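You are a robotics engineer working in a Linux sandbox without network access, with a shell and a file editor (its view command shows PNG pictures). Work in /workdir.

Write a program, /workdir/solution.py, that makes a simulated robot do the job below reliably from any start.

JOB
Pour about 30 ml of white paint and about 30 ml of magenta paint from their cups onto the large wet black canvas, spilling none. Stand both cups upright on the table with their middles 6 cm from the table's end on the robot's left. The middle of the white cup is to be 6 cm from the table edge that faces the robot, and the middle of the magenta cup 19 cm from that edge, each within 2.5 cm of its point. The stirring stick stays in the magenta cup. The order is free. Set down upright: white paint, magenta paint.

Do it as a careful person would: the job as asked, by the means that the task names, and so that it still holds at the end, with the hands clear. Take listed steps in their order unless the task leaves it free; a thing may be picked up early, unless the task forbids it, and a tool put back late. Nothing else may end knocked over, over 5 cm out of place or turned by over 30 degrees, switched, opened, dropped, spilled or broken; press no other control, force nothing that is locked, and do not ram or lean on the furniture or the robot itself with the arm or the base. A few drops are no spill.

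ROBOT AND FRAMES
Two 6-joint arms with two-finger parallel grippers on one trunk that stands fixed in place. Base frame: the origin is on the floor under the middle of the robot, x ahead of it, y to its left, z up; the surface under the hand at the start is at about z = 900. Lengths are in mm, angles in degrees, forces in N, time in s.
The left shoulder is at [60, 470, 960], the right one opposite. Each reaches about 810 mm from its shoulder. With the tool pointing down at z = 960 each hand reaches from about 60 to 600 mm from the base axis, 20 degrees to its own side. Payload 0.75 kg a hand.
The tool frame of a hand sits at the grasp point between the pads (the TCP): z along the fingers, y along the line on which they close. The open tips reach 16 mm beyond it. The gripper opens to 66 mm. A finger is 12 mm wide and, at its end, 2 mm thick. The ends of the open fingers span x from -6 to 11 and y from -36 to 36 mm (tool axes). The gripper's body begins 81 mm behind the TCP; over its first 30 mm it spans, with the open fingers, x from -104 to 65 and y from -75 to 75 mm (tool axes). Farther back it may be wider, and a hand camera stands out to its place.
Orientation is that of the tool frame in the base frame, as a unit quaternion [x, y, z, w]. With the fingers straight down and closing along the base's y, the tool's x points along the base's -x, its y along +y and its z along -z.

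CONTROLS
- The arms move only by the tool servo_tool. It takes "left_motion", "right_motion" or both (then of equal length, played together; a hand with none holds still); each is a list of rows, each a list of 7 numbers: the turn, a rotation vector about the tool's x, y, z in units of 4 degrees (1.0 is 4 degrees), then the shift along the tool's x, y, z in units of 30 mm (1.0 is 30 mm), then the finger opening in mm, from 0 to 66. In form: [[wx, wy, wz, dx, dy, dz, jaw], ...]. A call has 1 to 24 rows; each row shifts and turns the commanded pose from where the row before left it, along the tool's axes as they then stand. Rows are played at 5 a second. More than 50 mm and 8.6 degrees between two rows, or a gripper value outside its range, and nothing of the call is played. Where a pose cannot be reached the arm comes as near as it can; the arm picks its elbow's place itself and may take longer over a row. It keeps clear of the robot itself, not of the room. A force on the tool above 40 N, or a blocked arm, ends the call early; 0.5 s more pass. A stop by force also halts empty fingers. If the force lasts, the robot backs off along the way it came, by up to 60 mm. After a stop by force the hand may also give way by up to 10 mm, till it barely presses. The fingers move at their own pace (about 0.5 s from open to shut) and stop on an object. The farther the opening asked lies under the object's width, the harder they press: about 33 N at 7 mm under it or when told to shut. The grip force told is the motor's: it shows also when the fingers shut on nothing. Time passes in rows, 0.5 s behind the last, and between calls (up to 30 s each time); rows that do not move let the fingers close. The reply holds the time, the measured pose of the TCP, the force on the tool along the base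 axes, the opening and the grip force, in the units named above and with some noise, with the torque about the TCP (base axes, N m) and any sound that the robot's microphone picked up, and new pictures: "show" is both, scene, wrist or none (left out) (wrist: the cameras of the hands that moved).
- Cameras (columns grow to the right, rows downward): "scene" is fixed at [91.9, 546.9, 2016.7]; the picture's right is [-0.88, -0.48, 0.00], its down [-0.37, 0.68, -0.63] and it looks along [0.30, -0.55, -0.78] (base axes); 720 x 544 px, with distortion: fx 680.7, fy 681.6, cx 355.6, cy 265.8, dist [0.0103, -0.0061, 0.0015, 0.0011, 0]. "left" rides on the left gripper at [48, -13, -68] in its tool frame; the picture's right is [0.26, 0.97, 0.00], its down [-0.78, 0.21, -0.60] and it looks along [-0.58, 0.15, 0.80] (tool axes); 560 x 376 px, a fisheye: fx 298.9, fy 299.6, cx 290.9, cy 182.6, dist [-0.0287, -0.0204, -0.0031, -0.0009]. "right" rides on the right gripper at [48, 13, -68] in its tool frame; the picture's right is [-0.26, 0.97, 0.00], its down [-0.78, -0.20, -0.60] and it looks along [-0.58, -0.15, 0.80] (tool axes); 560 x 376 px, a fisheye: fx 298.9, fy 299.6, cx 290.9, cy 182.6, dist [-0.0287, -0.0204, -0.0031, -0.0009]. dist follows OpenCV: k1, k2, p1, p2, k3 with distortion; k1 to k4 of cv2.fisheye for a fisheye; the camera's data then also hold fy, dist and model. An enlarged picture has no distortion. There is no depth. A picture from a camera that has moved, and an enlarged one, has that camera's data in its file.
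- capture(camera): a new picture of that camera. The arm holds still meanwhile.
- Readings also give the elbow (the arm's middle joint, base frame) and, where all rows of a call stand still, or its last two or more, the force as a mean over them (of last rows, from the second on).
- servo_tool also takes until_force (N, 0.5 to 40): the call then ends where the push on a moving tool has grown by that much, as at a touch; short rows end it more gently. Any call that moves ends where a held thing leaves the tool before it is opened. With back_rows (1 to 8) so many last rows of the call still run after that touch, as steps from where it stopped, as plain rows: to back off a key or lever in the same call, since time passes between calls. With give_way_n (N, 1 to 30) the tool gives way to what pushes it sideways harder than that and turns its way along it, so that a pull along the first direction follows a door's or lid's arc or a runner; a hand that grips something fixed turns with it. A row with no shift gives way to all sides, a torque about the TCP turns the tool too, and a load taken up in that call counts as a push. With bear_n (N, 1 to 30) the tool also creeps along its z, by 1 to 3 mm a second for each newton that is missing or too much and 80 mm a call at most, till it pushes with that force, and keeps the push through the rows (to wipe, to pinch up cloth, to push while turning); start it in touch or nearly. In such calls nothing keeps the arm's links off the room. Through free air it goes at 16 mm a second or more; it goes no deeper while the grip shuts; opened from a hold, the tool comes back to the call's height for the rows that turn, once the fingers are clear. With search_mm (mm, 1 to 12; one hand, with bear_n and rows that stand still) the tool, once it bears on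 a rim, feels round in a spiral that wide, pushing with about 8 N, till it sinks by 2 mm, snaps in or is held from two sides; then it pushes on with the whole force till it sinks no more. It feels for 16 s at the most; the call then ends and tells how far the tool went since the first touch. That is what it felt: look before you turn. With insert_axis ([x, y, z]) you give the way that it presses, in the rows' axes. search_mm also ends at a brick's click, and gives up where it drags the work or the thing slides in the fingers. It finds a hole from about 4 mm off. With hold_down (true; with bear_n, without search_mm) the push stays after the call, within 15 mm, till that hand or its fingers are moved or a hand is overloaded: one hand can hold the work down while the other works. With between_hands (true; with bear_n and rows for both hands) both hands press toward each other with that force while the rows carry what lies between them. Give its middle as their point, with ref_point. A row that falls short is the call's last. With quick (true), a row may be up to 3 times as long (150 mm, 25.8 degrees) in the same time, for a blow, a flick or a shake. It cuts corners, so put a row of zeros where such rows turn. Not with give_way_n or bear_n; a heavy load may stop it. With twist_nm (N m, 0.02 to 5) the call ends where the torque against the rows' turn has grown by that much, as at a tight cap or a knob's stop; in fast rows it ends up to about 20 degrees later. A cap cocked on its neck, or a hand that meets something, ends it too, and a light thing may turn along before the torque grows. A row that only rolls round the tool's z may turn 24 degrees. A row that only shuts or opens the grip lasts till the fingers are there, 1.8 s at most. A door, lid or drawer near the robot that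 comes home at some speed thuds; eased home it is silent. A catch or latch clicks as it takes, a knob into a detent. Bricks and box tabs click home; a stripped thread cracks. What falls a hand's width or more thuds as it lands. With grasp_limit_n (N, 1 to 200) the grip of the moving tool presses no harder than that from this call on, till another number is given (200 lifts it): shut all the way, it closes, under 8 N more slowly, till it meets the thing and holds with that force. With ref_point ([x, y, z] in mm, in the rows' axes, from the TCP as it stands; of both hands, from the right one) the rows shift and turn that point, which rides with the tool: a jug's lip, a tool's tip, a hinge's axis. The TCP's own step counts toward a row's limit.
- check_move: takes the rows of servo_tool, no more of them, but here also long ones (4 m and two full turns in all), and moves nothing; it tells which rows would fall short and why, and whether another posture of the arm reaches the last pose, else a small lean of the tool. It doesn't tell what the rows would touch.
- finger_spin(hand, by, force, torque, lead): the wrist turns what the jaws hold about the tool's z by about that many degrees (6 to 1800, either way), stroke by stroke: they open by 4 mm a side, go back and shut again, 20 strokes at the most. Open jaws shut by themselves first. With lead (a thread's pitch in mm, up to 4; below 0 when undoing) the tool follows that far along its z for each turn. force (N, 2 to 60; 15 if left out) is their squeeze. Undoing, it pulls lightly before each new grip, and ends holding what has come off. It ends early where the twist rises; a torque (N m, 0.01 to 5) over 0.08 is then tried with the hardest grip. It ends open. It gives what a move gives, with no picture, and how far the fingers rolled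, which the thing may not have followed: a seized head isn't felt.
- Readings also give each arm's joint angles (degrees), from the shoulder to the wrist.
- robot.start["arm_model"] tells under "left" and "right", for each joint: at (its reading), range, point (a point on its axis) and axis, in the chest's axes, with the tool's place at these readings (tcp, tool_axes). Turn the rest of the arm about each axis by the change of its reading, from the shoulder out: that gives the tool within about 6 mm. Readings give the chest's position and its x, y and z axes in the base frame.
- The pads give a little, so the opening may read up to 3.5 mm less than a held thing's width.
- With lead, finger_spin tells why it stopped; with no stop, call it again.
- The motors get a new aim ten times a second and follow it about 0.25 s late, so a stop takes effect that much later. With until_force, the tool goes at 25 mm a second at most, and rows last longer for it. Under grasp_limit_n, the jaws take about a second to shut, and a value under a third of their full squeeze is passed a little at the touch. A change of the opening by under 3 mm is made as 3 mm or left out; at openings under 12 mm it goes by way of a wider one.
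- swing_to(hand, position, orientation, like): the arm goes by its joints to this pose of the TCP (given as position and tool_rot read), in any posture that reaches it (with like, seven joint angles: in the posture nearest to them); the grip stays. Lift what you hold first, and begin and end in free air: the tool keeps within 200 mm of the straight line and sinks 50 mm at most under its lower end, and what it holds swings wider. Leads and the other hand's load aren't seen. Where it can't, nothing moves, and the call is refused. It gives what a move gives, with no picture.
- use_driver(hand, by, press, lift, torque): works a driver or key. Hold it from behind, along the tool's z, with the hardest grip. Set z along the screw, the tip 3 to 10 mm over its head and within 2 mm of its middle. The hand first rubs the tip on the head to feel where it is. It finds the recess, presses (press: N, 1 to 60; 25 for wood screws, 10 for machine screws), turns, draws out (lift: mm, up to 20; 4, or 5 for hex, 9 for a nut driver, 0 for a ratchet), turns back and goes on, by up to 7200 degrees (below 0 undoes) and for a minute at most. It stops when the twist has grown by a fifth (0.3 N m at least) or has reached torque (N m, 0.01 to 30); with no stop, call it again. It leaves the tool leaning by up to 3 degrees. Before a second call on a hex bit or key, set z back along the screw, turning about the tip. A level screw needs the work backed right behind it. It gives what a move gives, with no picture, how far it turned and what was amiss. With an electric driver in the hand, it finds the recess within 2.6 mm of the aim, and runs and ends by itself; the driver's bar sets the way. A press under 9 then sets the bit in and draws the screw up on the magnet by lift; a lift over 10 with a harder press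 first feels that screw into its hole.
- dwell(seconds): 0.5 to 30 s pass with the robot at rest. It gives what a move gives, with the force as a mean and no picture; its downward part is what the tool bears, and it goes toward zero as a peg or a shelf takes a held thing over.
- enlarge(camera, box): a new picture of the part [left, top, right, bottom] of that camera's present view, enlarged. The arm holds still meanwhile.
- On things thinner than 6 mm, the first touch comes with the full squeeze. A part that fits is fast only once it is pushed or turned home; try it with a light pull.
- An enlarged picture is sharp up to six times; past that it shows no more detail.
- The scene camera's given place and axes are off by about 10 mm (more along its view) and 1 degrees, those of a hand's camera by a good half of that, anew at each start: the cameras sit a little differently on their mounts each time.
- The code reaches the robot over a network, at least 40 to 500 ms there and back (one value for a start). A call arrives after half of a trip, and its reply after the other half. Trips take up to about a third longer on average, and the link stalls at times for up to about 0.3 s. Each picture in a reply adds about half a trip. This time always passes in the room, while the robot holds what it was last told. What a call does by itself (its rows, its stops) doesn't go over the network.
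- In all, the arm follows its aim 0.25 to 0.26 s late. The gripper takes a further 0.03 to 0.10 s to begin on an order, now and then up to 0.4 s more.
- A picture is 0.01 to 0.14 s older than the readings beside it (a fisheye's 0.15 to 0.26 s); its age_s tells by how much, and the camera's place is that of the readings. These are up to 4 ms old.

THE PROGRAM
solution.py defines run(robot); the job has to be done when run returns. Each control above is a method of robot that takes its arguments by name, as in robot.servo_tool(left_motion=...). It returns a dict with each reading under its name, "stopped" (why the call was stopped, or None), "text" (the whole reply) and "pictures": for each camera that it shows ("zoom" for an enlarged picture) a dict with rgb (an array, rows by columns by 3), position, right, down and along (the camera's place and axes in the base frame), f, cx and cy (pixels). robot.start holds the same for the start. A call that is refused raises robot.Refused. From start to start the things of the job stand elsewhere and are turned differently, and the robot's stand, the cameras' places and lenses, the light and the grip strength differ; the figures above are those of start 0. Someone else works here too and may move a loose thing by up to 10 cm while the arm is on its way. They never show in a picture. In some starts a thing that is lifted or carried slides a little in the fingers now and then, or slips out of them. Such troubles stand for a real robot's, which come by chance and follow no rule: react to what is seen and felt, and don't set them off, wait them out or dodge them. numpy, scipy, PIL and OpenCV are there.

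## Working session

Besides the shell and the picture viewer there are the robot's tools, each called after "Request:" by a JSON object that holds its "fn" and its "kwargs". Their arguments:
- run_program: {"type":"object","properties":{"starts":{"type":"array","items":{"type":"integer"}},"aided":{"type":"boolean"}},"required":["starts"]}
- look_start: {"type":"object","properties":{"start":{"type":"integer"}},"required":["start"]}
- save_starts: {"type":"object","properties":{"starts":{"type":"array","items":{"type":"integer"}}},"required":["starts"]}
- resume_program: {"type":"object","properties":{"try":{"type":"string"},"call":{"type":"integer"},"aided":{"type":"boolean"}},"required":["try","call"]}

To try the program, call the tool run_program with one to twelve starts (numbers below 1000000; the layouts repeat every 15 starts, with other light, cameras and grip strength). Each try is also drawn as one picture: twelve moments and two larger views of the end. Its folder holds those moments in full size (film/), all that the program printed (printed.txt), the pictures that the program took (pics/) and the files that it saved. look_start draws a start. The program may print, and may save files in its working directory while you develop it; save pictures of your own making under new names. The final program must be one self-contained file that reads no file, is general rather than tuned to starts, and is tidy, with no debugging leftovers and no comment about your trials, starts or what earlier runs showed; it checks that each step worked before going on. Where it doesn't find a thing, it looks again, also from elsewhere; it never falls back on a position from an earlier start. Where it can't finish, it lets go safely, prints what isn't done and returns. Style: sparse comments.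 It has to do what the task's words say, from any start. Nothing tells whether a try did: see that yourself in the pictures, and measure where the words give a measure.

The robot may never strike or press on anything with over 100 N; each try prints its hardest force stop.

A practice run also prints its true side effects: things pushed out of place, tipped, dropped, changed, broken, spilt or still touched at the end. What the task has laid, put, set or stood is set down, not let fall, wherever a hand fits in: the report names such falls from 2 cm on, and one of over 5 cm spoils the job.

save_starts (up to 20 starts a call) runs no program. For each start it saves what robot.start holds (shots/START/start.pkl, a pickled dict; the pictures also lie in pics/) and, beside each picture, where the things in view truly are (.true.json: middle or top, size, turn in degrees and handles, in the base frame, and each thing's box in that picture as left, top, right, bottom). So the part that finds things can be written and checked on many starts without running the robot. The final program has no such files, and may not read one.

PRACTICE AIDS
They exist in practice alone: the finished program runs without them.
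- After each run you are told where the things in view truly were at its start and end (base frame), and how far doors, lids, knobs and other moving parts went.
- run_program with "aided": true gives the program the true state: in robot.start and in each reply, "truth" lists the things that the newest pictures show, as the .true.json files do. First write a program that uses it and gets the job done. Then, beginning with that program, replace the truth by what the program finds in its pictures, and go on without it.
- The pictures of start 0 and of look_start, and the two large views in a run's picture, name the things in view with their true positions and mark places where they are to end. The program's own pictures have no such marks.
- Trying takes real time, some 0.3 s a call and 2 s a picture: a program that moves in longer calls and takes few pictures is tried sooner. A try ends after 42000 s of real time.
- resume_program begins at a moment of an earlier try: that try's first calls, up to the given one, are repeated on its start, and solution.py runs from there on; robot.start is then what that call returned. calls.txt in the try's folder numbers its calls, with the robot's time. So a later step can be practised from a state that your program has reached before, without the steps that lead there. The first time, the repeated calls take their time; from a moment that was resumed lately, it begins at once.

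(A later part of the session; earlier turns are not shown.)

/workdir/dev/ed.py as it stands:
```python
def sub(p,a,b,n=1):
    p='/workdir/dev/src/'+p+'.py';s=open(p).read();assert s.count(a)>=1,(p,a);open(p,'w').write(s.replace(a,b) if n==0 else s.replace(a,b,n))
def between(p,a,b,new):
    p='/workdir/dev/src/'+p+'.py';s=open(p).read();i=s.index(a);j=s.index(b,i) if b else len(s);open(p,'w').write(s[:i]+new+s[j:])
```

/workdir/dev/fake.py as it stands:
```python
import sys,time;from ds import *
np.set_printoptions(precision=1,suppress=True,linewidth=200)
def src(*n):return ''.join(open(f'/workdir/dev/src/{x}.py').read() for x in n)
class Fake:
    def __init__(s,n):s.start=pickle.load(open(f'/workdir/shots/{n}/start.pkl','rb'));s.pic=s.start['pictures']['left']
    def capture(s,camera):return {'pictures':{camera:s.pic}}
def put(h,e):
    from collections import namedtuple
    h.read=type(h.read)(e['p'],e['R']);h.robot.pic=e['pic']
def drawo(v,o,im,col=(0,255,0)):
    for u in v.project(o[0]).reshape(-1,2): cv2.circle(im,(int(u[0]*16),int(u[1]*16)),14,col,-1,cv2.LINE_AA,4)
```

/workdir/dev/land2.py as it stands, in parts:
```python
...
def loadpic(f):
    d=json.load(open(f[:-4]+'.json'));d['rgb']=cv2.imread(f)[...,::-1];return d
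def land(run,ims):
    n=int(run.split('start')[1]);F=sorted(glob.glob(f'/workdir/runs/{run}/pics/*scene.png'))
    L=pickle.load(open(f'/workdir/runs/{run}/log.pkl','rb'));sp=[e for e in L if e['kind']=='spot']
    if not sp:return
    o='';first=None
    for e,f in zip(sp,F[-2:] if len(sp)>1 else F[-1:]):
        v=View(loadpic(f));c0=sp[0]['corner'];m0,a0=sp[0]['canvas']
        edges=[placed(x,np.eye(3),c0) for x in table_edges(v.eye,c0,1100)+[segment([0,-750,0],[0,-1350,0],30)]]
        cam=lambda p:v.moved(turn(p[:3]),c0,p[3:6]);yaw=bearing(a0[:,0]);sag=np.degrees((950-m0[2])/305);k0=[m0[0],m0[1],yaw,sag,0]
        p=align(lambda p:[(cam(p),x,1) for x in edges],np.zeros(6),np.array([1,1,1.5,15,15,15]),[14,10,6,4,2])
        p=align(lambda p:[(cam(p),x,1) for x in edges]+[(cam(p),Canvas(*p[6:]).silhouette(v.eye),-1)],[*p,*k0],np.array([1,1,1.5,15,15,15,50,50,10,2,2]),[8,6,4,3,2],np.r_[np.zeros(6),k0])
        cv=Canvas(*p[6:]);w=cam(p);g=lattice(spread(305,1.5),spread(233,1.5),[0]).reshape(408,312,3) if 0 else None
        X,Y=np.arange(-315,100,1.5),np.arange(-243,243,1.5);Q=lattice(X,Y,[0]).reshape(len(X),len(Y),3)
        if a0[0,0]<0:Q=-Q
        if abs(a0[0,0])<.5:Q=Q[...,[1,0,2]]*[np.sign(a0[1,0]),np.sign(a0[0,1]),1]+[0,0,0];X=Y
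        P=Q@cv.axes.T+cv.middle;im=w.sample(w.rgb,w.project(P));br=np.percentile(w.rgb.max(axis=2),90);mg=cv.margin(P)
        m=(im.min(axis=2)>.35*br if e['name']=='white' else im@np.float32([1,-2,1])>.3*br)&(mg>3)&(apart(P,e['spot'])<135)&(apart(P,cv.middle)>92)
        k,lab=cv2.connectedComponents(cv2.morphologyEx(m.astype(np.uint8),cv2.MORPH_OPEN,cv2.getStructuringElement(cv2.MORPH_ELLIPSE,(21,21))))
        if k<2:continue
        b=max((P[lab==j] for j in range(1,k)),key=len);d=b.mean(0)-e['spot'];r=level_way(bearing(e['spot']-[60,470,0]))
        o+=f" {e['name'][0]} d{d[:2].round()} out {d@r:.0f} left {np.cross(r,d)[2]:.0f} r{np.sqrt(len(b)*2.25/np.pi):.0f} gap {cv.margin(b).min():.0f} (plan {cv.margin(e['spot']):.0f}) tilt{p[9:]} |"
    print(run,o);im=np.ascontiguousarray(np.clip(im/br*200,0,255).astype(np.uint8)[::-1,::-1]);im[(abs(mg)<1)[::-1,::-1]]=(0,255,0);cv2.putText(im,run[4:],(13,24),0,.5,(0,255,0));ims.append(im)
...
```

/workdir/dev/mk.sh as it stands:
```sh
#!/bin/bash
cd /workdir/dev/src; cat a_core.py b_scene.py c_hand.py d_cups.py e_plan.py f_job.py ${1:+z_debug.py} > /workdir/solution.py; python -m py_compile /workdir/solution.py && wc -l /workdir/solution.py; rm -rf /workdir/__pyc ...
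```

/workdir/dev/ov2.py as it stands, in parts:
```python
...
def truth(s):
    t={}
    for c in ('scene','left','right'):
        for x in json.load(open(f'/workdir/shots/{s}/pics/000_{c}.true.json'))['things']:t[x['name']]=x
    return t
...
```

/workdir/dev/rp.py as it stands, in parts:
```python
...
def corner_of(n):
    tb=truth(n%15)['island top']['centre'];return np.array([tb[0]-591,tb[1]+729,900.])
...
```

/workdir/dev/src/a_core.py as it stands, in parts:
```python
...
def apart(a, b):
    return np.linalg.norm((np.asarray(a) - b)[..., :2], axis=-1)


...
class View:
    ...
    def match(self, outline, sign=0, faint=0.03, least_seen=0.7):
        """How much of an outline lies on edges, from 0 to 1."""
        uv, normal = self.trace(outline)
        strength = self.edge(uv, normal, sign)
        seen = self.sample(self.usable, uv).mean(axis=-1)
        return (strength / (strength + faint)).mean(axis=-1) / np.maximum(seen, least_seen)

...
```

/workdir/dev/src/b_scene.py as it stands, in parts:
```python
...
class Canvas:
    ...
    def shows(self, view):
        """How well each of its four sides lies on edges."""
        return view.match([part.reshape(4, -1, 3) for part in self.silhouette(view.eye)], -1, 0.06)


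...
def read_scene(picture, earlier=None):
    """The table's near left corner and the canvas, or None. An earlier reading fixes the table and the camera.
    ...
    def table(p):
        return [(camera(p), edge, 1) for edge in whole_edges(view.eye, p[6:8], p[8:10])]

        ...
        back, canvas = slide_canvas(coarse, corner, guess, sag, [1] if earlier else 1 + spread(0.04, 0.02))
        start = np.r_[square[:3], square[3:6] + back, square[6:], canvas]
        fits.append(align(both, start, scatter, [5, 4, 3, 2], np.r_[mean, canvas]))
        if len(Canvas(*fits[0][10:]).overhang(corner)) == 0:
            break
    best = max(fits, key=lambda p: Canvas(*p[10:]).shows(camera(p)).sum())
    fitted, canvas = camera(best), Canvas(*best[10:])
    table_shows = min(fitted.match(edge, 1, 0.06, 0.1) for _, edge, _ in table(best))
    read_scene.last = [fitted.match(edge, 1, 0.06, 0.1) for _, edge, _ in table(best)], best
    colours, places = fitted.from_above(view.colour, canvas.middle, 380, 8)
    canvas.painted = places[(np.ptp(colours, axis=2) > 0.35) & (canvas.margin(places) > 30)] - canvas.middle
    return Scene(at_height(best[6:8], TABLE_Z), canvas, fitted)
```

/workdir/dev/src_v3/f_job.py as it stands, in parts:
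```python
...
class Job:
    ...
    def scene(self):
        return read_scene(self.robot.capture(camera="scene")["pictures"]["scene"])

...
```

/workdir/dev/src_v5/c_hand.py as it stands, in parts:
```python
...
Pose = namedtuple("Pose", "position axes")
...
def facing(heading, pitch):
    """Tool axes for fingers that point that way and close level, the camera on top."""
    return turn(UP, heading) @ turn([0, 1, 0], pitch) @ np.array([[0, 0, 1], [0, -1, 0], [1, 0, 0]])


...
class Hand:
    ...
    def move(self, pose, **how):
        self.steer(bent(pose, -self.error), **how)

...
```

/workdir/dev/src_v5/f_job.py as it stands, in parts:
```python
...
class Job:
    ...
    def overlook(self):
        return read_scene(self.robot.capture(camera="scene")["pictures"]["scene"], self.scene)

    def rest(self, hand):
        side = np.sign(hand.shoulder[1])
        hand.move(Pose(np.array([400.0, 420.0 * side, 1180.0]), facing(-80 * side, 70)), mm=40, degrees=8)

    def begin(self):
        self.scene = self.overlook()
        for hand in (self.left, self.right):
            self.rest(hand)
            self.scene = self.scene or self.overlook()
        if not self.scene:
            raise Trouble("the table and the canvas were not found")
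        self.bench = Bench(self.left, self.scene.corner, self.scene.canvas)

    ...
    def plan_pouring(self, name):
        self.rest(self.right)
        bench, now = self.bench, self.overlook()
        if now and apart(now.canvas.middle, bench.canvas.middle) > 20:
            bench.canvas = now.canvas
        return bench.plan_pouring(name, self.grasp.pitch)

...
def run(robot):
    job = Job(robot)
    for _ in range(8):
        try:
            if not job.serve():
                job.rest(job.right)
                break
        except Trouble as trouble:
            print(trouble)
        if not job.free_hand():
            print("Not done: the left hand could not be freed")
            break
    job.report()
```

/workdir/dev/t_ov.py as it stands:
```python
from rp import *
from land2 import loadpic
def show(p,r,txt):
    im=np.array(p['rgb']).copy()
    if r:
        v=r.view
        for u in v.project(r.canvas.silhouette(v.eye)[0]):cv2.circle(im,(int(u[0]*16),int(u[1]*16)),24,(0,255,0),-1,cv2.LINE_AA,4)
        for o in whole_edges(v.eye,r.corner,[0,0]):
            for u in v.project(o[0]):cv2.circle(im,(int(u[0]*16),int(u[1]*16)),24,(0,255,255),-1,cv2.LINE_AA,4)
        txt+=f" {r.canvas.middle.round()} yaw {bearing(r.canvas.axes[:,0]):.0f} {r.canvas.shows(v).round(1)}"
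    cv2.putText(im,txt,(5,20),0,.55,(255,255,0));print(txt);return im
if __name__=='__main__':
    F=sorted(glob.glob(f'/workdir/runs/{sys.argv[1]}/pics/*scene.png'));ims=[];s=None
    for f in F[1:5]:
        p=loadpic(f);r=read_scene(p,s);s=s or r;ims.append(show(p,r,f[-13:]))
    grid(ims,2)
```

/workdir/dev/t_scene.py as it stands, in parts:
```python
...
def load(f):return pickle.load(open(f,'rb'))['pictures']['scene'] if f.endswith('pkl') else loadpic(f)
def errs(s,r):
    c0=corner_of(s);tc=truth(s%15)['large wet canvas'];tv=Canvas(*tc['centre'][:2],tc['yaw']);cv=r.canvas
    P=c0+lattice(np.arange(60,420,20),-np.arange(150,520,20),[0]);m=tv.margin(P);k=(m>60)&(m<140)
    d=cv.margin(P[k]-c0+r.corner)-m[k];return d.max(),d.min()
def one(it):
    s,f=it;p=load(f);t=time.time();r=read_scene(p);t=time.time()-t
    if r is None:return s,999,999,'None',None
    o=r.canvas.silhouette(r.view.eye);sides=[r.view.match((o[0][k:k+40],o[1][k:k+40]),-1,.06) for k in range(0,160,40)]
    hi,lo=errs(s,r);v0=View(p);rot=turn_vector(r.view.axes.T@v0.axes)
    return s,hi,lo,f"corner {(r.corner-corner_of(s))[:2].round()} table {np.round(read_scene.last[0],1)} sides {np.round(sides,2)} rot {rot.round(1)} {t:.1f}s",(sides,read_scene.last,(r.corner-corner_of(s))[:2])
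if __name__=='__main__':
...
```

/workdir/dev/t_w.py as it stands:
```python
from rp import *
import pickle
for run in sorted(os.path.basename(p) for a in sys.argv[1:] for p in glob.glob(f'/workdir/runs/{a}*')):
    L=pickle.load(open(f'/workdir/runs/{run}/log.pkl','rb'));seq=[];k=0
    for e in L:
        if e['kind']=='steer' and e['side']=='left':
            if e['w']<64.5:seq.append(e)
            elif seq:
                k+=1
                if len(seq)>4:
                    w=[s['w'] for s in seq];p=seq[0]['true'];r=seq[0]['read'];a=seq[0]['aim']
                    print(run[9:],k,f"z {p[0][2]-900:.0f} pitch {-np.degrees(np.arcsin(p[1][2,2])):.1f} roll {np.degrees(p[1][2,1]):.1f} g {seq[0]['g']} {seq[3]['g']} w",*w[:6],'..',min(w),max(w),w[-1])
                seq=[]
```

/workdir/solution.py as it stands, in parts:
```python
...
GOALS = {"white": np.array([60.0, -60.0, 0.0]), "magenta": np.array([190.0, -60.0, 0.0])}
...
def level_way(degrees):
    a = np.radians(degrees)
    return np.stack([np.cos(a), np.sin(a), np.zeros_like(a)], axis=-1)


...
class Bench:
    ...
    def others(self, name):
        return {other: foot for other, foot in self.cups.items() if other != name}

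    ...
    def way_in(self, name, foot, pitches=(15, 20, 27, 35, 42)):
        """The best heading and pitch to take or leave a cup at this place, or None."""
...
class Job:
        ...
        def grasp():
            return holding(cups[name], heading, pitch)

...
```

```bash
cd /workdir/dev; python - <<'EOF'
from ed import *
sub('b_scene','''    read_scene.last = [fitted.match(edge, 1, 0.06, 0.1) for _, edge, _ in table(best)], best
''','''    # One side of the canvas may have nothing bright behind it.
    if (np.sort(canvas.shows(fitted)) < [0, 0.2, 0.45, 0.5]).any() or (table_shows < 0.15 and not earlier):
        return None
''')
sub('f_job','''        if now and apart(now.canvas.middle, bench.canvas.middle) > 20:
            bench.canvas = now.canvas
''','''        if now and now.canvas.shows(now.view).sum() > bench.canvas.shows(now.view).sum() + 0.5:
            bench.canvas = now.canvas
''')
between('f_job','    def rest(self, hand):','        if not self.scene:','''    def rest_right(self):
        self.right.move(Pose(np.array([400.0, -420.0, 1180.0]), facing(80, 70)), mm=40, degrees=8)

    def begin(self):
        """Finds the table and the canvas, with the arms moved out of the scene camera's way."""
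        self.left.move(Pose(np.array([390.0, 500.0, 1180.0]), facing(-80, 17)), mm=40, degrees=8)
        self.scene = self.overlook()
        self.rest_right()
        self.scene = self.scene or self.overlook()
        if not self.scene:
            self.left.move(Pose(np.array([400.0, 650.0, 1180.0]), facing(0, 70)), mm=40, degrees=8)
            self.right.move(Pose(np.array([400.0, -650.0, 1180.0]), facing(0, 70)), mm=40, degrees=8)
            self.scene = self.overlook()
''')
sub('f_job','self.rest(self.right)','self.rest_right()')
sub('f_job','job.rest(job.right)','job.rest_right()')
EOF
sed -i 's/ table {np.round(read_scene.last\[0\],1)}//; s/read_scene.last,/None,/' t_scene.py
sed -i 's/edges=\[placed(x,np.eye(3),c0) for x in table_edges(v.eye,c0,1100)+\[segment(\[0,-750,0\],\[0,-1350,0\],30)\]\]/edges=whole_edges(v.eye,c0,[0,0])/' land2.py; cat land2.py | head -30
cat > t_again.py <<'EOF'
from rp import *
from land2 import loadpic
from t_scene import errs
import multiprocessing as mp
def one(run):
    n=int(run.split('start')[1]);F=sorted(glob.glob(f'/workdir/runs/{run}/pics/*scene.png'));s=read_scene(loadpic(F[-1] if n%15 not in (3,7) else F[0]))
    if s is None:return run+' NONE'
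    o=f"{run[4:]} L{n%15} err {np.round(errs(n,s))}"
    for f in F[2:4]:
        r=read_scene(loadpic(f),s);o+=' | None' if r is None else f" | d {apart(r.canvas.middle,s.canvas.middle):.0f} new {r.canvas.shows(r.view).sum():.1f} old {s.canvas.shows(r.view).sum():.1f} err {np.round(errs(n,r))}"
    return o
if __name__=='__main__':
    cv2.setNumThreads(1)
    with mp.Pool(2) as p:print('\n'.join(p.map(one,sorted(os.path.basename(p) for a in ('014','015','017','018','022') for p in glob.glob(f'/workdir/runs/{a}*')),1)))
EOF
python t_again.py
```

```text
from rp import *
import json
def loadpic(f):
    d=json.load(open(f[:-4]+'.json'));d['rgb']=cv2.imread(f)[...,::-1];return d
def land(run,ims):
    n=int(run.split('start')[1]);F=sorted(glob.glob(f'/workdir/runs/{run}/pics/*scene.png'))
    L=pickle.load(open(f'/workdir/runs/{run}/log.pkl','rb'));sp=[e for e in L if e['kind']=='spot']
    if not sp:return
    o='';first=None
    for e,f in zip(sp,F[-2:] if len(sp)>1 else F[-1:]):
        v=View(loadpic(f));c0=sp[0]['corner'];m0,a0=sp[0]['canvas']
        edges=whole_edges(v.eye,c0,[0,0])
        cam=lambda p:v.moved(turn(p[:3]),c0,p[3:6]);yaw=bearing(a0[:,0]);sag=np.degrees((950-m0[2])/305);k0=[m0[0],m0[1],yaw,sag,0]
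        p=align(lambda p:[(cam(p),x,1) for x in edges],np.zeros(6),np.array([1,1,1.5,15,15,15]),[14,10,6,4,2])
        p=align(lambda p:[(cam(p),x,1) for x in edges]+[(cam(p),Canvas(*p[6:]).silhouette(v.eye),-1)],[*p,*k0],np.array([1,1,1.5,15,15,15,50,50,10,2,2]),[8,6,4,3,2],np.r_[np.zeros(6),k0])
        cv=Canvas(*p[6:]);w=cam(p);g=lattice(spread(305,1.5),spread(233,1.5),[0]).reshape(408,312,3) if 0 else None
        X,Y=np.arange(-315,100,1.5),np.arange(-243,243,1.5);Q=lattice(X,Y,[0]).reshape(len(X),len(Y),3)
        if a0[0,0]<0:Q=-Q
        if abs(a0[0,0])<.5:Q=Q[...,[1,0,2]]*[np.sign(a0[1,0]),np.sign(a0[0,1]),1]+[0,0,0];X=Y
        P=Q@cv.axes.T+cv.middle;im=w.sample(w.rgb,w.project(P));br=np.percentile(w.rgb.max(axis=2),90);mg=cv.margin(P)
        m=(im.min(axis=2)>.35*br if e['name']=='white' else im@np.float32([1,-2,1])>.3*br)&(mg>3)&(apart(P,e['spot'])<135)&(apart(P,cv.middle)>92)
        k,lab=cv2.connectedComponents(cv2.morphologyEx(m.astype(np.uint8),cv2.MORPH_OPEN,cv2.getStructuringElement(cv2.MORPH_ELLIPSE,(21,21))))
        if k<2:continue
        b=max((P[lab==j] for j in range(1,k)),key=len);d=b.mean(0)-e['spot'];r=level_way(bearing(e['spot']-[60,470,0]))
        o+=f" {e['name'][0]} d{d[:2].round()} out {d@r:.0f} left {np.cross(r,d)[2]:.0f} r{np.sqrt(len(b)*2.25/np.pi):.0f} gap {cv.margin(b).min():.0f} (plan {cv.margin(e['spot']):.0f}) tilt{p[9:]} |"
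    print(run,o);im=np.ascontiguousarray(np.clip(im/br*200,0,255).astype(np.uint8)[::-1,::-1]);im[(abs(mg)<1)[::-1,::-1]]=(0,255,0);cv2.putText(im,run[4:],(13,24),0,.5,(0,255,0));ims.append(im)
if __name__=='__main__':
    ims=[]
    for run in sorted(os.path.basename(p) for a in sys.argv[1:] for p in glob.glob(f'/workdir/runs/{a}*')):land(run,ims)
    grid(ims,5)
start26 L11 err [-3. -9.] | d 0 new 3.1 old 3.1 err [-3. -9.] | d 0 new 2.9 old 2.9 err [-3. -9.]
start34 L4 err [ 8. -9.] | d 0 new 2.0 old 2.0 err [ 8. -9.] | d 0 new 2.0 old 2.0 err [ 8. -9.]
start35 L5 err [ 15. -14.] | d 0 new 1.9 old 1.9 err [ 15. -14.] | d 0 new 1.9 old 1.9 err [ 15. -14.]
start46 L1 err [ 8. -8.] | d 0 new 2.6 old 2.6 err [ 7. -8.] | d 0 new 2.7 old 2.6 err [ 8. -8.]
start48 L3 err [16.  2.] | d 0 new 1.9 old 1.9 err [16.  2.] | d 0 new 1.9 old 1.9 err [16.  2.]
start49 L4 err [ 8. -9.] | d 0 new 2.6 old 2.6 err [ 8. -9.] | d 0 new 2.6 old 2.6 err [ 8. -9.]
start50 L5 err [ 8. -7.] | d 1 new 1.8 old 1.8 err [ 8. -7.] | d 0 new 1.8 old 1.8 err [ 8. -7.]
start51 L6 err [ -2. -11.] | d 0 new 1.9 old 1.9 err [ -2. -11.] | d 0 new 2.0 old 2.0 err [ -2. -11.]
start54 L9 err [ 11. -10.] | d 0 new 2.1 old 2.1 err [ 11. -10.] | d 0 new 2.1 old 2.1 err [ 11. -10.]
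start56 L11 err [ -3. -10.] | d 0 new 2.9 old 2.9 err [ -3. -10.] | d 0 new 2.9 old 2.9 err [ -3. -10.]
start61 L1 err [ 7. -7.] | d 0 new 2.4 old 2.4 err [ 7. -7.] | d 0 new 2.4 old 2.4 err [ 7. -7.]
start54 L9 err [11. -9.] | d 0 new 2.1 old 2.1 err [11. -9.] | d 0 new 2.1 old 2.1 err [11. -9.]
start61 L1 err [ 7. -7.] | d 0 new 2.4 old 2.4 err [ 7. -8.] | d 0 new 2.4 old 2.4 err [ 7. -7.]
start63 L3 err [ -3. -13.] | d 0 new 2.0 old 2.0 err [ -3. -13.] | d 0 new 2.0 old 2.0 err [ -3. -13.]
start64 L4 err [ 5. -5.] | d 0 new 2.2 old 2.2 err [ 4. -4.] | d 0 new 2.3 old 2.3 err [ 4. -4.]
start67 L7 err [ 7. -7.] | d 0 new 2.6 old 2.6 err [ 6. -7.] | d 17 new 2.4 old 0.7 err [ 11. -11.]
start75 L0 err [18. -7.] | d 0 new 2.6 old 2.6 err [19. -7.] | d 1 new 2.7 old 2.7 err [19. -7.]
start77 L2 err [-11. -22.] | d 0 new 2.1 old 2.1 err [-11. -22.] | d 0 new 2.1 old 2.1 err [-11. -22.]
start78 L3 err [14. -7.] | d 0 new 2.1 old 2.1 err [14. -7.] | d 0 new 2.1 old 2.1 err [14. -7.]
start80 L5 err [  2. -11.] | d 0 new 2.3 old 2.3 err [  2. -11.] | d 0 new 2.3 old 2.3 err [  2. -11.]
start82 L7 err [ 4. -4.] | d 1 new 2.1 old 2.1 err [ 4. -4.] | None
start83 L8 err [-1. -5.] | d 0 new 3.1 old 3.1 err [-1. -5.] | d 0 new 3.0 old 3.0 err [-1. -5.]
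start85 L10 err [ 8. -8.] | d 1 new 2.7 old 2.7 err [ 8. -8.] | d 1 new 2.4 old 2.4 err [ 7. -7.]
start87 L12 err [ 4. -5.] | d 0 new 2.6 old 2.5 err [ 4. -5.] | d 0 new 2.6 old 2.6 err [ 4. -5.]
start88 L13 err [-3. -9.] | d 0 new 3.2 old 3.2 err [-3. -9.] | d 0 new 3.2 old 3.2 err [-3. -9.]
start89 L14 err [-1. -4.] | d 0 new 2.4 old 2.4 err [-1. -4.] | d 1 new 2.4 old 2.4 err [-1. -4.]
```

```bash
cd /workdir/dev; python land2.py 022 2>&1 | cut -c1-220; cp /tmp/a.png /tmp/land.png; python hl.py 022 2>&1 | cut -c1-200
```

```text
022_start75  w d[5. 8.] out -4 left 8 r64 gap 4 (plan 83) tilt[0.3 0.8] | m d[-61.  35.] out -58 left -39 r47 gap 4 (plan 105) tilt[-1.5  0.5] |
022_start77  w d[14. 14.] out -3 left 20 r60 gap 28 (plan 98) tilt[-0.6  0.8] | m d[  5. -15.] out 16 left -3 r61 gap 56 (plan 112) tilt[-0.7  0.8] |
022_start78  w d[-21.  17.] out -24 left -11 r47 gap 61 (plan 127) tilt[2.3 0.5] | m d[-39.  28.] out -43 left -21 r68 gap 47 (plan 149) tilt[ 4.  -3.7] |
022_start80  w d[-69. -93.] out 54 left -102 r26 gap 37 (plan 134) tilt[ 3.5 -0.2] |
022_start82  w d[-21.   1.] out -12 left -17 r51 gap 63 (plan 131) tilt[ 2.8 -1.5] | m d[-30.  38.] out -49 left 1 r50 gap 83 (plan 167) tilt[ 2.8 -1.5] |
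022_start83  w d[-5.  2.] out -5 left -2 r51 gap 71 (plan 124) tilt[-0.6 -0.1] | m d[ 3. -1.] out 2 left 2 r59 gap 68 (plan 124) tilt[-0.6 -0.1] |
022_start85  w d[-11. -20.] out 10 left -20 r51 gap 32 (plan 117) tilt[ 0.1 -1.9] | m d[ -0. -10.] out 7 left -7 r54 gap 85 (plan 129) tilt[ 0.1 -1.3] |
022_start87  w d[67. -1.] out 36 left 56 r55 gap 113 (plan 110) tilt[-0.3 -1.1] | m d[74. 14.] out 37 left 66 r52 gap 61 (plan 126) tilt[-0.3 -1.2] |
022_start88  w d[1. 5.] out -3 left 3 r55 gap 56 (plan 116) tilt[ 0.8 -0.3] | m d[-11.  -5.] out -2 left -12 r58 gap 61 (plan 128) tilt[ 0.8 -0.2] |
022_start89  w d[ -7. -12.] out 6 left -12 r51 gap 58 (plan 114) tilt[0.9 0.2] | m d[  8. -12.] out 14 left -0 r54 gap 72 (plan 116) tilt[0.8 0.1] |
022_start75 w table 42.5 26.5 31.6 held 40.5 25.75
022_start75 m table 49.75 40.0 25.4 held 50.25 28.25
022_start77 w table 52.0 None None held 51.5 None None
022_start77 m table 52.25 40.5 31.0 held 51.25 38.25
022_start78 w table 50.75 39.25 24.9 held 53.75 39.25
022_start78 m table 47.0 33.75 33.2 held 47.0 32.0
022_start80 w table 40.5 22.0 35.5 held 39.75 26.5
022_start80 m table 55.5 44.0 31.2 held 55.75 None None
022_start82 w table 39.75 28.75 21.7 held 40.0 None 26.25
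022_start82 m table 53.25 42.5 28.7 held 52.75 41.0
022_start83 w table 41.5 29.5 23.9 held 41.5 27.75
022_start83 m table None 47.5 None held None None
022_start85 w table 48.5 35.5 27.5 held 52.0 36.0
022_start85 m table 45.0 34.5 26.1 held 44.0 33.25
022_start87 w table 45.5 29.5 32.5 held 45.0 28.5
022_start87 m table 44.0 32.75 27.7 held 43.75 30.75
022_start88 w table 50.5 35.75 31.5 held 49.75 35.5
022_start88 m table 51.25 39.25 31.4 held 52.75 None None
022_start89 w table 42.25 28.75 26.9 held 41.0 25.5
022_start89 m table 53.75 43.25 28.2 held 53.25 42.5
```

View /tmp/land.png

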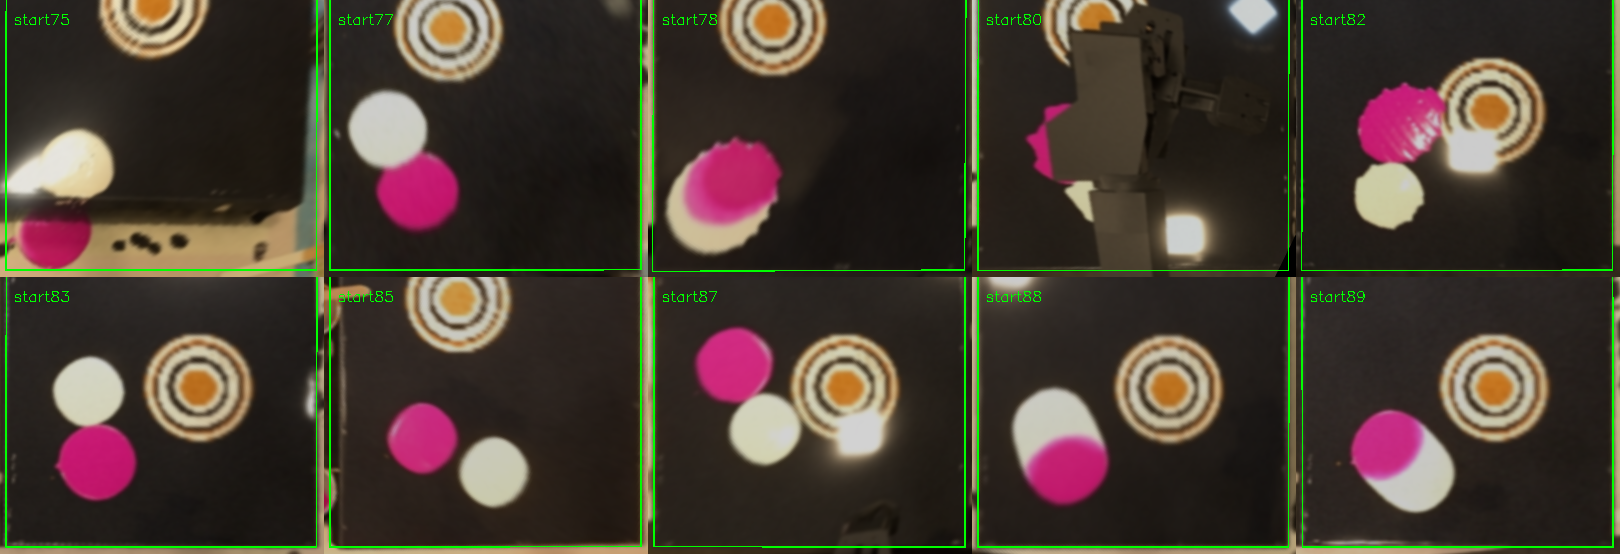

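```bash
cd /workdir/dev; python - <<'EOF'
from rp import *
for d in sorted(glob.glob('/workdir/runs/0*/log.pkl')):
    run=d.split('/')[-2];n=int(run.split('start')[1])
    try:L=pickle.load(open(d,'rb'))
    except Exception as e:continue
    if not isinstance(L,list) or not L or not isinstance(L[0],dict):continue
    F=[e for e in L if e.get('kind')=='fit'];H=[e for e in L if e.get('kind')=='held']
    if not F or not H:continue
    c=F[0]['corner'];T=truth(n%15);o=run
    for h in H:
        name,foot=h['grasp'][:2];o+=f" {name[0]} {(foot-c-(np.array(T[name+' paint cup']['centre'])-corner_of(n)))[:2].round()}"
    w=[e['w'] for e in L if e.get('kind')=='steer' and e['side']=='left']
    print(o)
EOF
python t_w.py 022 | awk '{print $1,$2,$12,"..",$(NF-2),$(NF-1),$NF}' | paste - - 
```

```text
75 1 w .. 48.2 49.1 48.2	75 2 w .. 52.2 53.8 52.2
77 1 w .. 47.9 49.0 47.9	77 2 w .. 52.6 55.1 52.6
78 1 w .. 49.1 50.7 49.1	78 2 w .. 52.8 55.1 52.8
80 1 w .. 49.0 51.1 49.0	80 2 w .. 53.0 55.1 53.2
82 1 w .. 48.8 50.3 48.8	82 2 w .. 52.5 54.4 52.5
83 1 w .. 47.5 49.6 47.5	83 2 w .. 52.6 55.0 52.6
85 1 w .. 49.1 50.4 49.1	85 2 w .. 52.1 53.7 52.1
87 1 w .. 48.6 49.8 48.6	87 2 w .. 53.2 55.1 53.2
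88 1 w .. 48.7 49.6 48.7	88 2 w .. 52.5 53.8 52.5
89 1 w .. 48.0 49.5 48.0	89 2 w .. 53.6 54.9 53.7Traceback (most recent call last):
  File "<stdin>", line 11, in <module>
IndexError: invalid index to scalar variable.
```

```bash
cd /workdir/dev; python - <<'EOF'
from rp import *
O=[]
for d in sorted(glob.glob('/workdir/runs/0*/log.pkl')):
    run=d.split('/')[-2];n=int(run.split('start')[1])
    try:
        L=pickle.load(open(d,'rb'))
        F=[e for e in L if e.get('kind')=='fit'];H=[e for e in L if e.get('kind')=='held']
        c=F[0]['corner'];T=truth(n%15);o=run
        for h in H:
            name,foot=h['grasp'][:2];o+=f" {name[0]} {(foot-c-(np.array(T[name+' paint cup']['centre'])-corner_of(n)))[:2].round()}"
        O.append(o)
    except Exception as e:pass
print('\n'.join(O))
EOF
```

```text
012_start0
013_start4
014_start26 w [-0. -0.] m [5. 1.]
014_start34 w [ 1. -0.] m [2. 1.]
015_start35 w [ 4. -0.] m [7. 1.]
015_start46 w [ 0. -0.] m [1. 1.]
015_start48 w [ 4. -1.] m [2. 0.]
016_start11 w [ 2. -0.] w [-115.   15.] m [3. 1.] m [-81.  12.]
017_start49 w [ 4. -0.] m [2. 0.]
017_start50 w [ 6. -0.] m [ 5. -0.]
017_start51 w [1. 0.] m [1. 0.]
017_start54 w [ 0. -0.] m [2. 0.]
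017_start56 w [ 4. -0.] m [4. 1.]
017_start61 w [0. 0.] m [1. 0.] m [-76.  -6.] m [-82.  14.] m [-81.  11.] m [-81.  10.] m [-74.   3.] m [-80.  15.]
018_start54 w [ 0. -0.] m [2. 1.]
018_start61 w [1. 0.] m [1. 0.]
018_start63 w [ 5. -1.] m [4. 0.]
018_start64 w [ 3. -0.] m [3. 0.]
018_start67 w [ 3. -0.] m [1. 0.]
022_start75 w [ 0. -0.] m [4. 0.]
022_start77 w [ 1. -0.] m [7. 0.]
022_start78 w [-1. -0.] m [0. 1.]
022_start80 w [ 1. -0.] m [ 5. -1.]
022_start82 w [ 2. -0.] m [1. 1.]
022_start83 w [ 3. -0.] m [ 5. -0.]
022_start85 w [3. 0.] m [ 2. -0.]
022_start87 w [ 3. -0.] m [ 1. -0.]
022_start88 w [-2. -0.] m [ 3. -0.]
022_start89 w [-2. -1.] m [2. 0.]
```

```bash
cd /workdir/dev; ./mk.sh; cat >> ../solution.py <<'EOF'

_survey = Job.survey
_DONE = set()
def survey(self):
    _survey(self)
    name = next((n for n in GOALS if n in self.pending), None)
    if name and name not in _DONE and name in self.bench.cups:
        _DONE.add(name)
        rng = np.random.default_rng(int(abs(self.robot.start['pictures']['scene']['position'][0]) * 10) + len(_DONE))
        size = rng.choice([18, 28, 40, 60, 90]); true = self.bench.cups[name].copy()
        for _ in range(500):
            off = size * level_way(rng.uniform(0, 360)); self.bench.cups[name] = true + off; rel = true + off - self.bench.corner
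            if rel[1] < -30 and rel[0] > 30 and off[1] > -40 and all(apart(true + off, f) > 72 for f in self.bench.others(name).values()) and self.bench.way_in(name, true + off): break
        else: self.bench.cups[name] = true
        print('inject', name, (self.bench.cups[name] - true)[:2].round())
Job.survey = survey
def pour(self, name): self.pending.discard(name); self.poured[name] = 30; print('held', name, (self.grasp.foot - self.bench.corner)[:2].round(), self.left.error.round())
Job.pour = pour
EOF
```

```text
1204 /workdir/solution.py
```

Request:
{"fn": "run_program", "kwargs": {"starts": [75,77,80,83,85,87,88,89], "aided": true}}

```text
start 75: the program ran to its end; ended at 115 s after 60 calls; force stops 0; side effects: none; picture: runs/026_start75/film.png
truly, at the start (base frame, mm): white paint cup middle [415.0, 203.0, 948.0], turned -62.0 degrees; large wet canvas middle [635.0, -211.0, 925.0], turned -91.0 degrees; island top middle [879.0, -491.0, 881.0], turned 90.0 degrees; magenta paint cup middle [559.0, 166.0, 947.0], turned 90.0 degrees; white-dipped stirring stick middle [339.0, -539.0, 901.0], turned -75.0 degrees; silicone spatula middle [440.0, -654.0, 907.0], turned -8.0 degrees; magenta-dipped stirring stick middle [564.0, 183.0, 971.0], turned 75.0 degrees; navy-dipped stirring stick middle [670.0, -632.0, 971.0], turned -157.0 degrees
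truly, at the end (base frame, mm): white paint cup middle [352.0, 180.0, 948.0], turned -61.0 degrees; large wet canvas middle [635.0, -211.0, 925.0], turned -91.0 degrees; island top middle [879.0, -491.0, 881.0], turned 90.0 degrees; magenta paint cup middle [476.0, 178.0, 947.0], turned 85.0 degrees; white-dipped stirring stick middle [339.0, -539.0, 901.0], turned -75.0 degrees; magenta-dipped stirring stick middle [481.0, 194.0, 970.0], turned 71.0 degrees; silicone spatula middle [440.0, -654.0, 907.0], turned -8.0 degrees; navy-dipped stirring stick middle [670.0, -632.0, 971.0], turned -157.0 degrees; measuring jug middle [697.0, -625.0, 962.0], turned -171.0 degrees
truly, parts that move: torch gas knob turns from 0 (shut) to 90 (open) degrees: 0 at the start, 0 to 0 on the way, 0 at the end; torch igniter button slides from 0 (shut) to 6 (open) mm: -0 at the start, -0 to -0 on the way, -0 at the end
inject white [-13. -12.]
held white [125. -36.] [  0.   1.   0. -33. -15.   5.]
inject magenta [ 57. -18.]
the magenta cup is not where it was
held magenta [274. -72.] [ -0.   2.  -0. -26. -12.   6.]

start 77: the program ran to its end; ended at 136 s after 70 calls; force stops 0; side effects: none; picture: runs/026_start77/film.png
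truly, at the start (base frame, mm): white paint cup middle [438.0, 206.0, 948.0], turned 179.0 degrees; large wet canvas middle [619.0, -235.0, 925.0], turned 10.0 degrees; island top middle [879.0, -491.0, 881.0], turned 90.0 degrees; magenta paint cup middle [559.0, 166.0, 947.0], turned 90.0 degrees; white-dipped stirring stick middle [339.0, -539.0, 901.0], turned -75.0 degrees; silicone spatula middle [440.0, -654.0, 907.0], turned -8.0 degrees; magenta-dipped stirring stick middle [564.0, 183.0, 971.0], turned 75.0 degrees; navy-dipped stirring stick middle [670.0, -632.0, 971.0], turned -157.0 degrees
truly, at the end (base frame, mm): white paint cup middle [349.0, 178.0, 948.0], turned -178.0 degrees; large wet canvas middle [619.0, -235.0, 925.0], turned 10.0 degrees; island top middle [879.0, -491.0, 881.0], turned 90.0 degrees; magenta paint cup middle [475.0, 177.0, 947.0], turned 92.0 degrees; white-dipped stirring stick middle [339.0, -539.0, 901.0], turned -75.0 degrees; magenta-dipped stirring stick middle [478.0, 193.0, 970.0], turned 79.0 degrees; silicone spatula middle [440.0, -654.0, 907.0], turned -8.0 degrees; navy-dipped stirring stick middle [670.0, -632.0, 971.0], turned -157.0 degrees; measuring jug middle [697.0, -625.0, 962.0], turned -171.0 degrees
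truly, parts that move: torch gas knob turns from 0 (shut) to 90 (open) degrees: 0 at the start, 0 to 0 on the way, 0 at the end; torch igniter button slides from 0 (shut) to 6 (open) mm: -0 at the start, -0 to -0 on the way, -0 at the end
inject white [-47. -38.]
the white cup is not where it was
held white [152. -32.] [ -1.  -1.   2. -23.  22.   4.]
inject magenta [-59.  13.]
the magenta cup is not where it was
held magenta [276. -71.] [ -2.  -1.   1. -21.  25.   3.]

start 80: the program ran to its end; ended at 147 s after 70 calls; force stops 0; side effects: none; picture: runs/026_start80/film.png
truly, at the start (base frame, mm): white paint cup middle [519.0, 252.0, 948.0], turned 5.0 degrees; large wet canvas middle [569.0, -240.0, 908.0], turned -1.0 degrees; island top middle [929.0, -441.0, 881.0], turned 90.0 degrees; magenta paint cup middle [609.0, 216.0, 947.0], turned 90.0 degrees; white-dipped stirring stick middle [389.0, -489.0, 901.0], turned -74.0 degrees; silicone spatula middle [490.0, -604.0, 907.0], turned -8.0 degrees; magenta-dipped stirring stick middle [614.0, 233.0, 971.0], turned 75.0 degrees
truly, at the end (base frame, mm): white paint cup middle [405.0, 229.0, 948.0], turned -5.0 degrees; large wet canvas middle [569.0, -240.0, 908.0], turned -1.0 degrees; island top middle [929.0, -441.0, 881.0], turned 90.0 degrees; magenta paint cup middle [522.0, 230.0, 947.0], turned 89.0 degrees; white-dipped stirring stick middle [389.0, -489.0, 901.0], turned -74.0 degrees; silicone spatula middle [490.0, -604.0, 907.0], turned -8.0 degrees; magenta-dipped stirring stick middle [535.0, 241.0, 970.0], turned 52.0 degrees; navy-dipped stirring stick middle [720.0, -582.0, 971.0], turned -157.0 degrees; measuring jug middle [747.0, -575.0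, 962.0], turned -171.0 degrees
truly, parts that move: torch gas knob turns from 0 (shut) to 90 (open) degrees: 0 at the start, 0 to 0 on the way, 0 at the end; torch igniter button slides from 0 (shut) to 6 (open) mm: -0 at the start, -0 to -0 on the way, -0 at the end
inject white [-39. -10.]
the white cup is not where it was
held white [175. -38.] [  2.  -1.  -4. -26.   3.   2.]
inject magenta [-54.  26.]
the magenta cup is not where it was
held magenta [274. -73.] [  3.   1.  -4. -12.   3.   4.]

start 83: the program crashed; ended at 85 s after 41 calls; force stops 0; side effects: none; picture: runs/026_start83/film.png
truly, at the start (base frame, mm): white paint cup middle [425.0, 233.0, 948.0], turned 159.0 degrees; large wet canvas middle [641.0, -178.0, 925.0], turned -171.0 degrees; island top middle [879.0, -441.0, 881.0], turned 90.0 degrees; magenta paint cup middle [559.0, 216.0, 947.0], turned 90.0 degrees; white-dipped stirring stick middle [339.0, -489.0, 901.0], turned -75.0 degrees; silicone spatula middle [440.0, -604.0, 907.0], turned -8.0 degrees; magenta-dipped stirring stick middle [564.0, 233.0, 971.0], turned 75.0 degrees; navy-dipped stirring stick middle [670.0, -582.0, 971.0], turned -157.0 degrees
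truly, at the end (base frame, mm): white paint cup middle [347.0, 229.0, 948.0], turned 158.0 degrees; large wet canvas middle [641.0, -178.0, 925.0], turned -171.0 degrees; island top middle [879.0, -441.0, 881.0], turned 90.0 degrees; magenta paint cup middle [559.0, 216.0, 947.0], turned 90.0 degrees; magenta-dipped stirring stick middle [564.0, 233.0, 971.0], turned 75.0 degrees; copper-dipped stirring stick middle [625.0, 183.0, 901.0], turned -174.0 degrees; gold paint cup middle [731.0, 216.0, 948.0], turned 90.0 degrees; gold-dipped stirring stick middle [743.0, 203.0, 971.0], turned -48.0 degrees; white-dipped stirring stick middle [339.0, -489.0, 901.0], turned -75.0 degrees; silicone spatula middle [440.0, -604.0, 907.0], turned -8.0 degrees; torch gas knob middle [855.0, 195.0, 1039.0], turned to 0.0 degrees (shut 0.0, open 90.0); butane torch middle [883.0, 240.0, 977.0], turned 58.0 degrees; torch igniter button middle [884.0, 242.0, 1008.0], slid to -0.0 (shut 0.0, open 6.0); navy-dipped stirring stick middle [670.0, -582.0, 971.0], turned -157.0 degrees; measuring jug middle [697.0, -575.0, 962.0], turned -171.0 degrees; water spray bottle trigger middle [630.0, -793.0, 1080.0], turned to -0.0 degrees (shut 0.0, open 20.0)
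truly, parts that move: water spray bottle trigger turns from 0 (shut) to 20 (open) degrees: -0 at the start, -0 to -0 on the way, -0 at the end; torch gas knob turns from 0 (shut) to 90 (open) degrees: 0 at the start, 0 to 0 on the way, 0 at the end; torch igniter button slides from 0 (shut) to 6 (open) mm: -0 at the start, -0 to -0 on the way, -0 at the end
d="lm", max_nfev=4 * (len(p) + 1)).x
                      ^^^^^^^^^^^^^^^^^^^^^^^^^^^^^^^^^^^^^^^^^^
    return func(*args, **kwargs)
    result = call_minpack(vector_fun.fun, x0, vector_fun.jac, ftol, xtol, gtol,
                          max_nfev, x_scale, jac_method=jac)
    x, info, status = _minpack._lmder(
                      ~~~~~~~~~~~~~~~^
        fun, jac, xp.astype(x0, x0.dtype), (), full_output, col_deriv,
        ^^^^^^^^^^^^^^^^^^^^^^^^^^^^^^^^^^^^^^^^^^^^^^^^^^^^^^^^^^^^^^
        ftol, xtol, gtol, max_nfev, factor, diag)
        ^^^^^^^^^^^^^^^^^^^^^^^^^^^^^^^^^^^^^^^^^
    self._update_fun()
    ~~~~~~~~~~~~~~~~^^
    self.f = self.fun_wrapped(xp_copy(self.x))
             ~~~~~~~~~~~~~~~~^^^^^^^^^^^^^^^^^
    return np.atleast_1d(self.fun(x))
                         ~~~~~~~~^^^
    return self.f(x, *self.args, **self.kwargs)
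           ~~~~~~^^^^^^^^^^^^^^^^^^^^^^^^^^^^^^
  File "solution.py", line 209, in <lambda>
    p = least_squares(lambda q: np.r_[misses(q) * weights, (q - mean) / scatter],
                                      ~~~~~~^^^
  File "solution.py", line 204, in misses
    return np.concatenate([((view.project(outline[0]) - uv) * normal).sum(axis=1)
                             ~~~~~~~~~~~~~~~~~~~~~~~~~^~~~
ValueError: operands could not be broadcast together with shapes (80,2) (40,2)

start 85: the program ran to its end; ended at 123 s after 64 calls; force stops 0; side effects: none; picture: runs/026_start85/film.png
truly, at the start (base frame, mm): white paint cup middle [455.0, 177.0, 948.0], turned -138.0 degrees; large wet canvas middle [661.0, -146.0, 925.0], turned -1.0 degrees; island top middle [879.0, -491.0, 881.0], turned 90.0 degrees; magenta paint cup middle [559.0, 166.0, 947.0], turned 90.0 degrees; white-dipped stirring stick middle [339.0, -539.0, 901.0], turned -75.0 degrees; silicone spatula middle [440.0, -654.0, 907.0], turned -8.0 degrees; magenta-dipped stirring stick middle [564.0, 183.0, 971.0], turned 75.0 degrees; navy-dipped stirring stick middle [670.0, -632.0, 971.0], turned -157.0 degrees
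truly, at the end (base frame, mm): white paint cup middle [343.0, 180.0, 948.0], turned -120.0 degrees; large wet canvas middle [661.0, -146.0, 925.0], turned -1.0 degrees; island top middle [879.0, -491.0, 881.0], turned 90.0 degrees; magenta paint cup middle [487.0, 177.0, 947.0], turned 86.0 degrees; white-dipped stirring stick middle [339.0, -539.0, 901.0], turned -75.0 degrees; magenta-dipped stirring stick middle [492.0, 193.0, 970.0], turned 73.0 degrees; silicone spatula middle [440.0, -654.0, 907.0], turned -8.0 degrees; gold paint cup middle [731.0, 166.0, 948.0], turned 90.0 degrees; gold-dipped stirring stick middle [743.0, 153.0, 971.0], turned -48.0 degrees; copper-dipped stirring stick middle [625.0, 133.0, 901.0], turned -174.0 degrees; navy-dipped stirring stick middle [670.0, -632.0, 971.0], turned -157.0 degrees; measuring jug middle [697.0, -625.0, 962.0], turned -171.0 degrees; torch igniter button middle [884.0, 192.0, 1008.0], slid to -0.0 (shut 0.0, open 6.0)
truly, parts that move: torch gas knob turns from 0 (shut) to 90 (open) degrees: 0 at the start, 0 to 0 on the way, 0 at the end; torch igniter button slides from 0 (shut) to 6 (open) mm: -0 at the start, -0 to -0 on the way, -0 at the end
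inject white [-14. -11.]
the white cup is not where it was
held white [169. -61.] [  4.  -2.  -2. -24. -11.   5.]
inject magenta [-18.   3.]
held magenta [261. -71.] [  5.  -1.  -2. -33. -11.   9.]

start 87: the program ran to its end; ended at 247 s after 123 calls; force stops 0; side effects: cup white tipped; spilled 73 ml or g; spilled 73 ml, and the words allow no drop; cup white was dropped, not set down; something was spilt; picture: runs/026_start87/film.png
truly, at the start (base frame, mm): white paint cup middle [495.0, 200.0, 948.0], turned 65.0 degrees; large wet canvas middle [627.0, -146.0, 925.0], turned 178.0 degrees; island top middle [929.0, -491.0, 881.0], turned 90.0 degrees; magenta paint cup middle [609.0, 166.0, 947.0], turned 90.0 degrees; white-dipped stirring stick middle [389.0, -539.0, 901.0], turned -75.0 degrees; silicone spatula middle [490.0, -654.0, 907.0], turned -8.0 degrees
truly, at the end (base frame, mm): white paint cup middle [2.0, 369.0, 28.0], turned 121.0 degrees; large wet canvas middle [627.0, -146.0, 925.0], turned 178.0 degrees; island top middle [929.0, -491.0, 881.0], turned 90.0 degrees; magenta paint cup middle [525.0, 177.0, 947.0], turned 92.0 degrees; magenta-dipped stirring stick middle [528.0, 193.0, 970.0], turned 80.0 degrees; white-dipped stirring stick middle [389.0, -539.0, 901.0], turned -75.0 degrees; silicone spatula middle [490.0, -654.0, 907.0], turned -8.0 degrees; copper-dipped stirring stick middle [675.0, 133.0, 901.0], turned -174.0 degrees; navy-dipped stirring stick middle [720.0, -632.0, 971.0], turned -157.0 degrees; gold paint cup middle [781.0, 166.0, 948.0], turned 90.0 degrees; gold-dipped stirring stick middle [793.0, 153.0, 971.0], turned -48.0 degrees
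truly, parts that move: torch gas knob turns from 0 (shut) to 90 (open) degrees: 0 at the start, 0 to 0 on the way, 0 at the end; torch igniter button slides from 0 (shut) to 6 (open) mm: -0 at the start, -0 to -0 on the way, -0 at the end
inject white [40. -6.]
held white [197. -39.] [-2.  2.  0. 19. -3.  4.]
inject magenta [  4. -28.]
held magenta [288. -72.] [-0.  4. -0. -3. -2. 10.]
Not done: the white cup is not seen to stand at its place

start 88: the program ran to its end; ended at 149 s after 70 calls; force stops 0; side effects: none; picture: runs/026_start88/film.png
truly, at the start (base frame, mm): white paint cup middle [468.0, 181.0, 948.0], turned 165.0 degrees; large wet canvas middle [666.0, -211.0, 925.0], turned -170.0 degrees; island top middle [879.0, -491.0, 881.0], turned 90.0 degrees; magenta paint cup middle [559.0, 166.0, 947.0], turned 90.0 degrees; white-dipped stirring stick middle [339.0, -539.0, 901.0], turned -75.0 degrees; silicone spatula middle [440.0, -654.0, 907.0], turned -8.0 degrees; magenta-dipped stirring stick middle [564.0, 183.0, 971.0], turned 75.0 degrees; navy-dipped stirring stick middle [670.0, -632.0, 971.0], turned -157.0 degrees
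truly, at the end (base frame, mm): white paint cup middle [344.0, 179.0, 948.0], turned -176.0 degrees; large wet canvas middle [666.0, -211.0, 925.0], turned -170.0 degrees; island top middle [879.0, -491.0, 881.0], turned 90.0 degrees; magenta paint cup middle [471.0, 178.0, 947.0], turned 94.0 degrees; white-dipped stirring stick middle [339.0, -539.0, 901.0], turned -75.0 degrees; magenta-dipped stirring stick middle [476.0, 193.0, 970.0], turned 77.0 degrees; silicone spatula middle [440.0, -654.0, 907.0], turned -8.0 degrees; navy-dipped stirring stick middle [670.0, -632.0, 971.0], turned -157.0 degrees; measuring jug middle [697.0, -625.0, 962.0], turned -171.0 degrees
truly, parts that move: torch gas knob turns from 0 (shut) to 90 (open) degrees: 0 at the start, 0 to 0 on the way, 0 at the end; torch igniter button slides from 0 (shut) to 6 (open) mm: -0 at the start, -0 to -0 on the way, -0 at the end
inject white [-90.  -6.]
the white cup is not where it was
held white [181. -57.] [  4.  -1.  -4.  -9. -21.   3.]
inject magenta [-57.  19.]
the magenta cup is not where it was
held magenta [275. -72.] [  3.  -1.  -4.  -7. -20.   5.]

start 89: the program ran to its end; ended at 123 s after 64 calls; force stops 0; side effects: none; picture: runs/026_start89/film.png
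truly, at the start (base frame, mm): white paint cup middle [460.0, 139.0, 948.0], turned 115.0 degrees; large wet canvas middle [606.0, -264.0, 925.0], turned 174.0 degrees; island top middle [879.0, -541.0, 881.0], turned 90.0 degrees; magenta paint cup middle [559.0, 116.0, 947.0], turned 90.0 degrees; white-dipped stirring stick middle [339.0, -589.0, 901.0], turned -75.0 degrees; silicone spatula middle [440.0, -704.0, 907.0], turned -8.0 degrees
truly, at the end (base frame, mm): white paint cup middle [346.0, 129.0, 948.0], turned 116.0 degrees; large wet canvas middle [606.0, -264.0, 925.0], turned 174.0 degrees; island top middle [879.0, -541.0, 881.0], turned 90.0 degrees; magenta paint cup middle [476.0, 129.0, 947.0], turned 91.0 degrees; white-dipped stirring stick middle [339.0, -589.0, 901.0], turned -75.0 degrees; magenta-dipped stirring stick middle [480.0, 145.0, 970.0], turned 79.0 degrees; silicone spatula middle [440.0, -704.0, 907.0], turned -8.0 degrees; navy-dipped stirring stick middle [670.0, -682.0, 971.0], turned -157.0 degrees; measuring jug middle [697.0, -675.0, 962.0], turned -171.0 degrees
truly, parts that move: torch gas knob turns from 0 (shut) to 90 (open) degrees: 0 at the start, 0 to 0 on the way, 0 at the end; torch igniter button slides from 0 (shut) to 6 (open) mm: -0 at the start, -0 to -0 on the way, -0 at the end
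inject white [ 3. 18.]
held white [174. -49.] [  0.   3.   3.  16. -17.   5.]
inject magenta [-53.  27.]
the magenta cup is not where it was
held magenta [272. -71.] [ -0.   2.   3.  15. -15.   3.]
```

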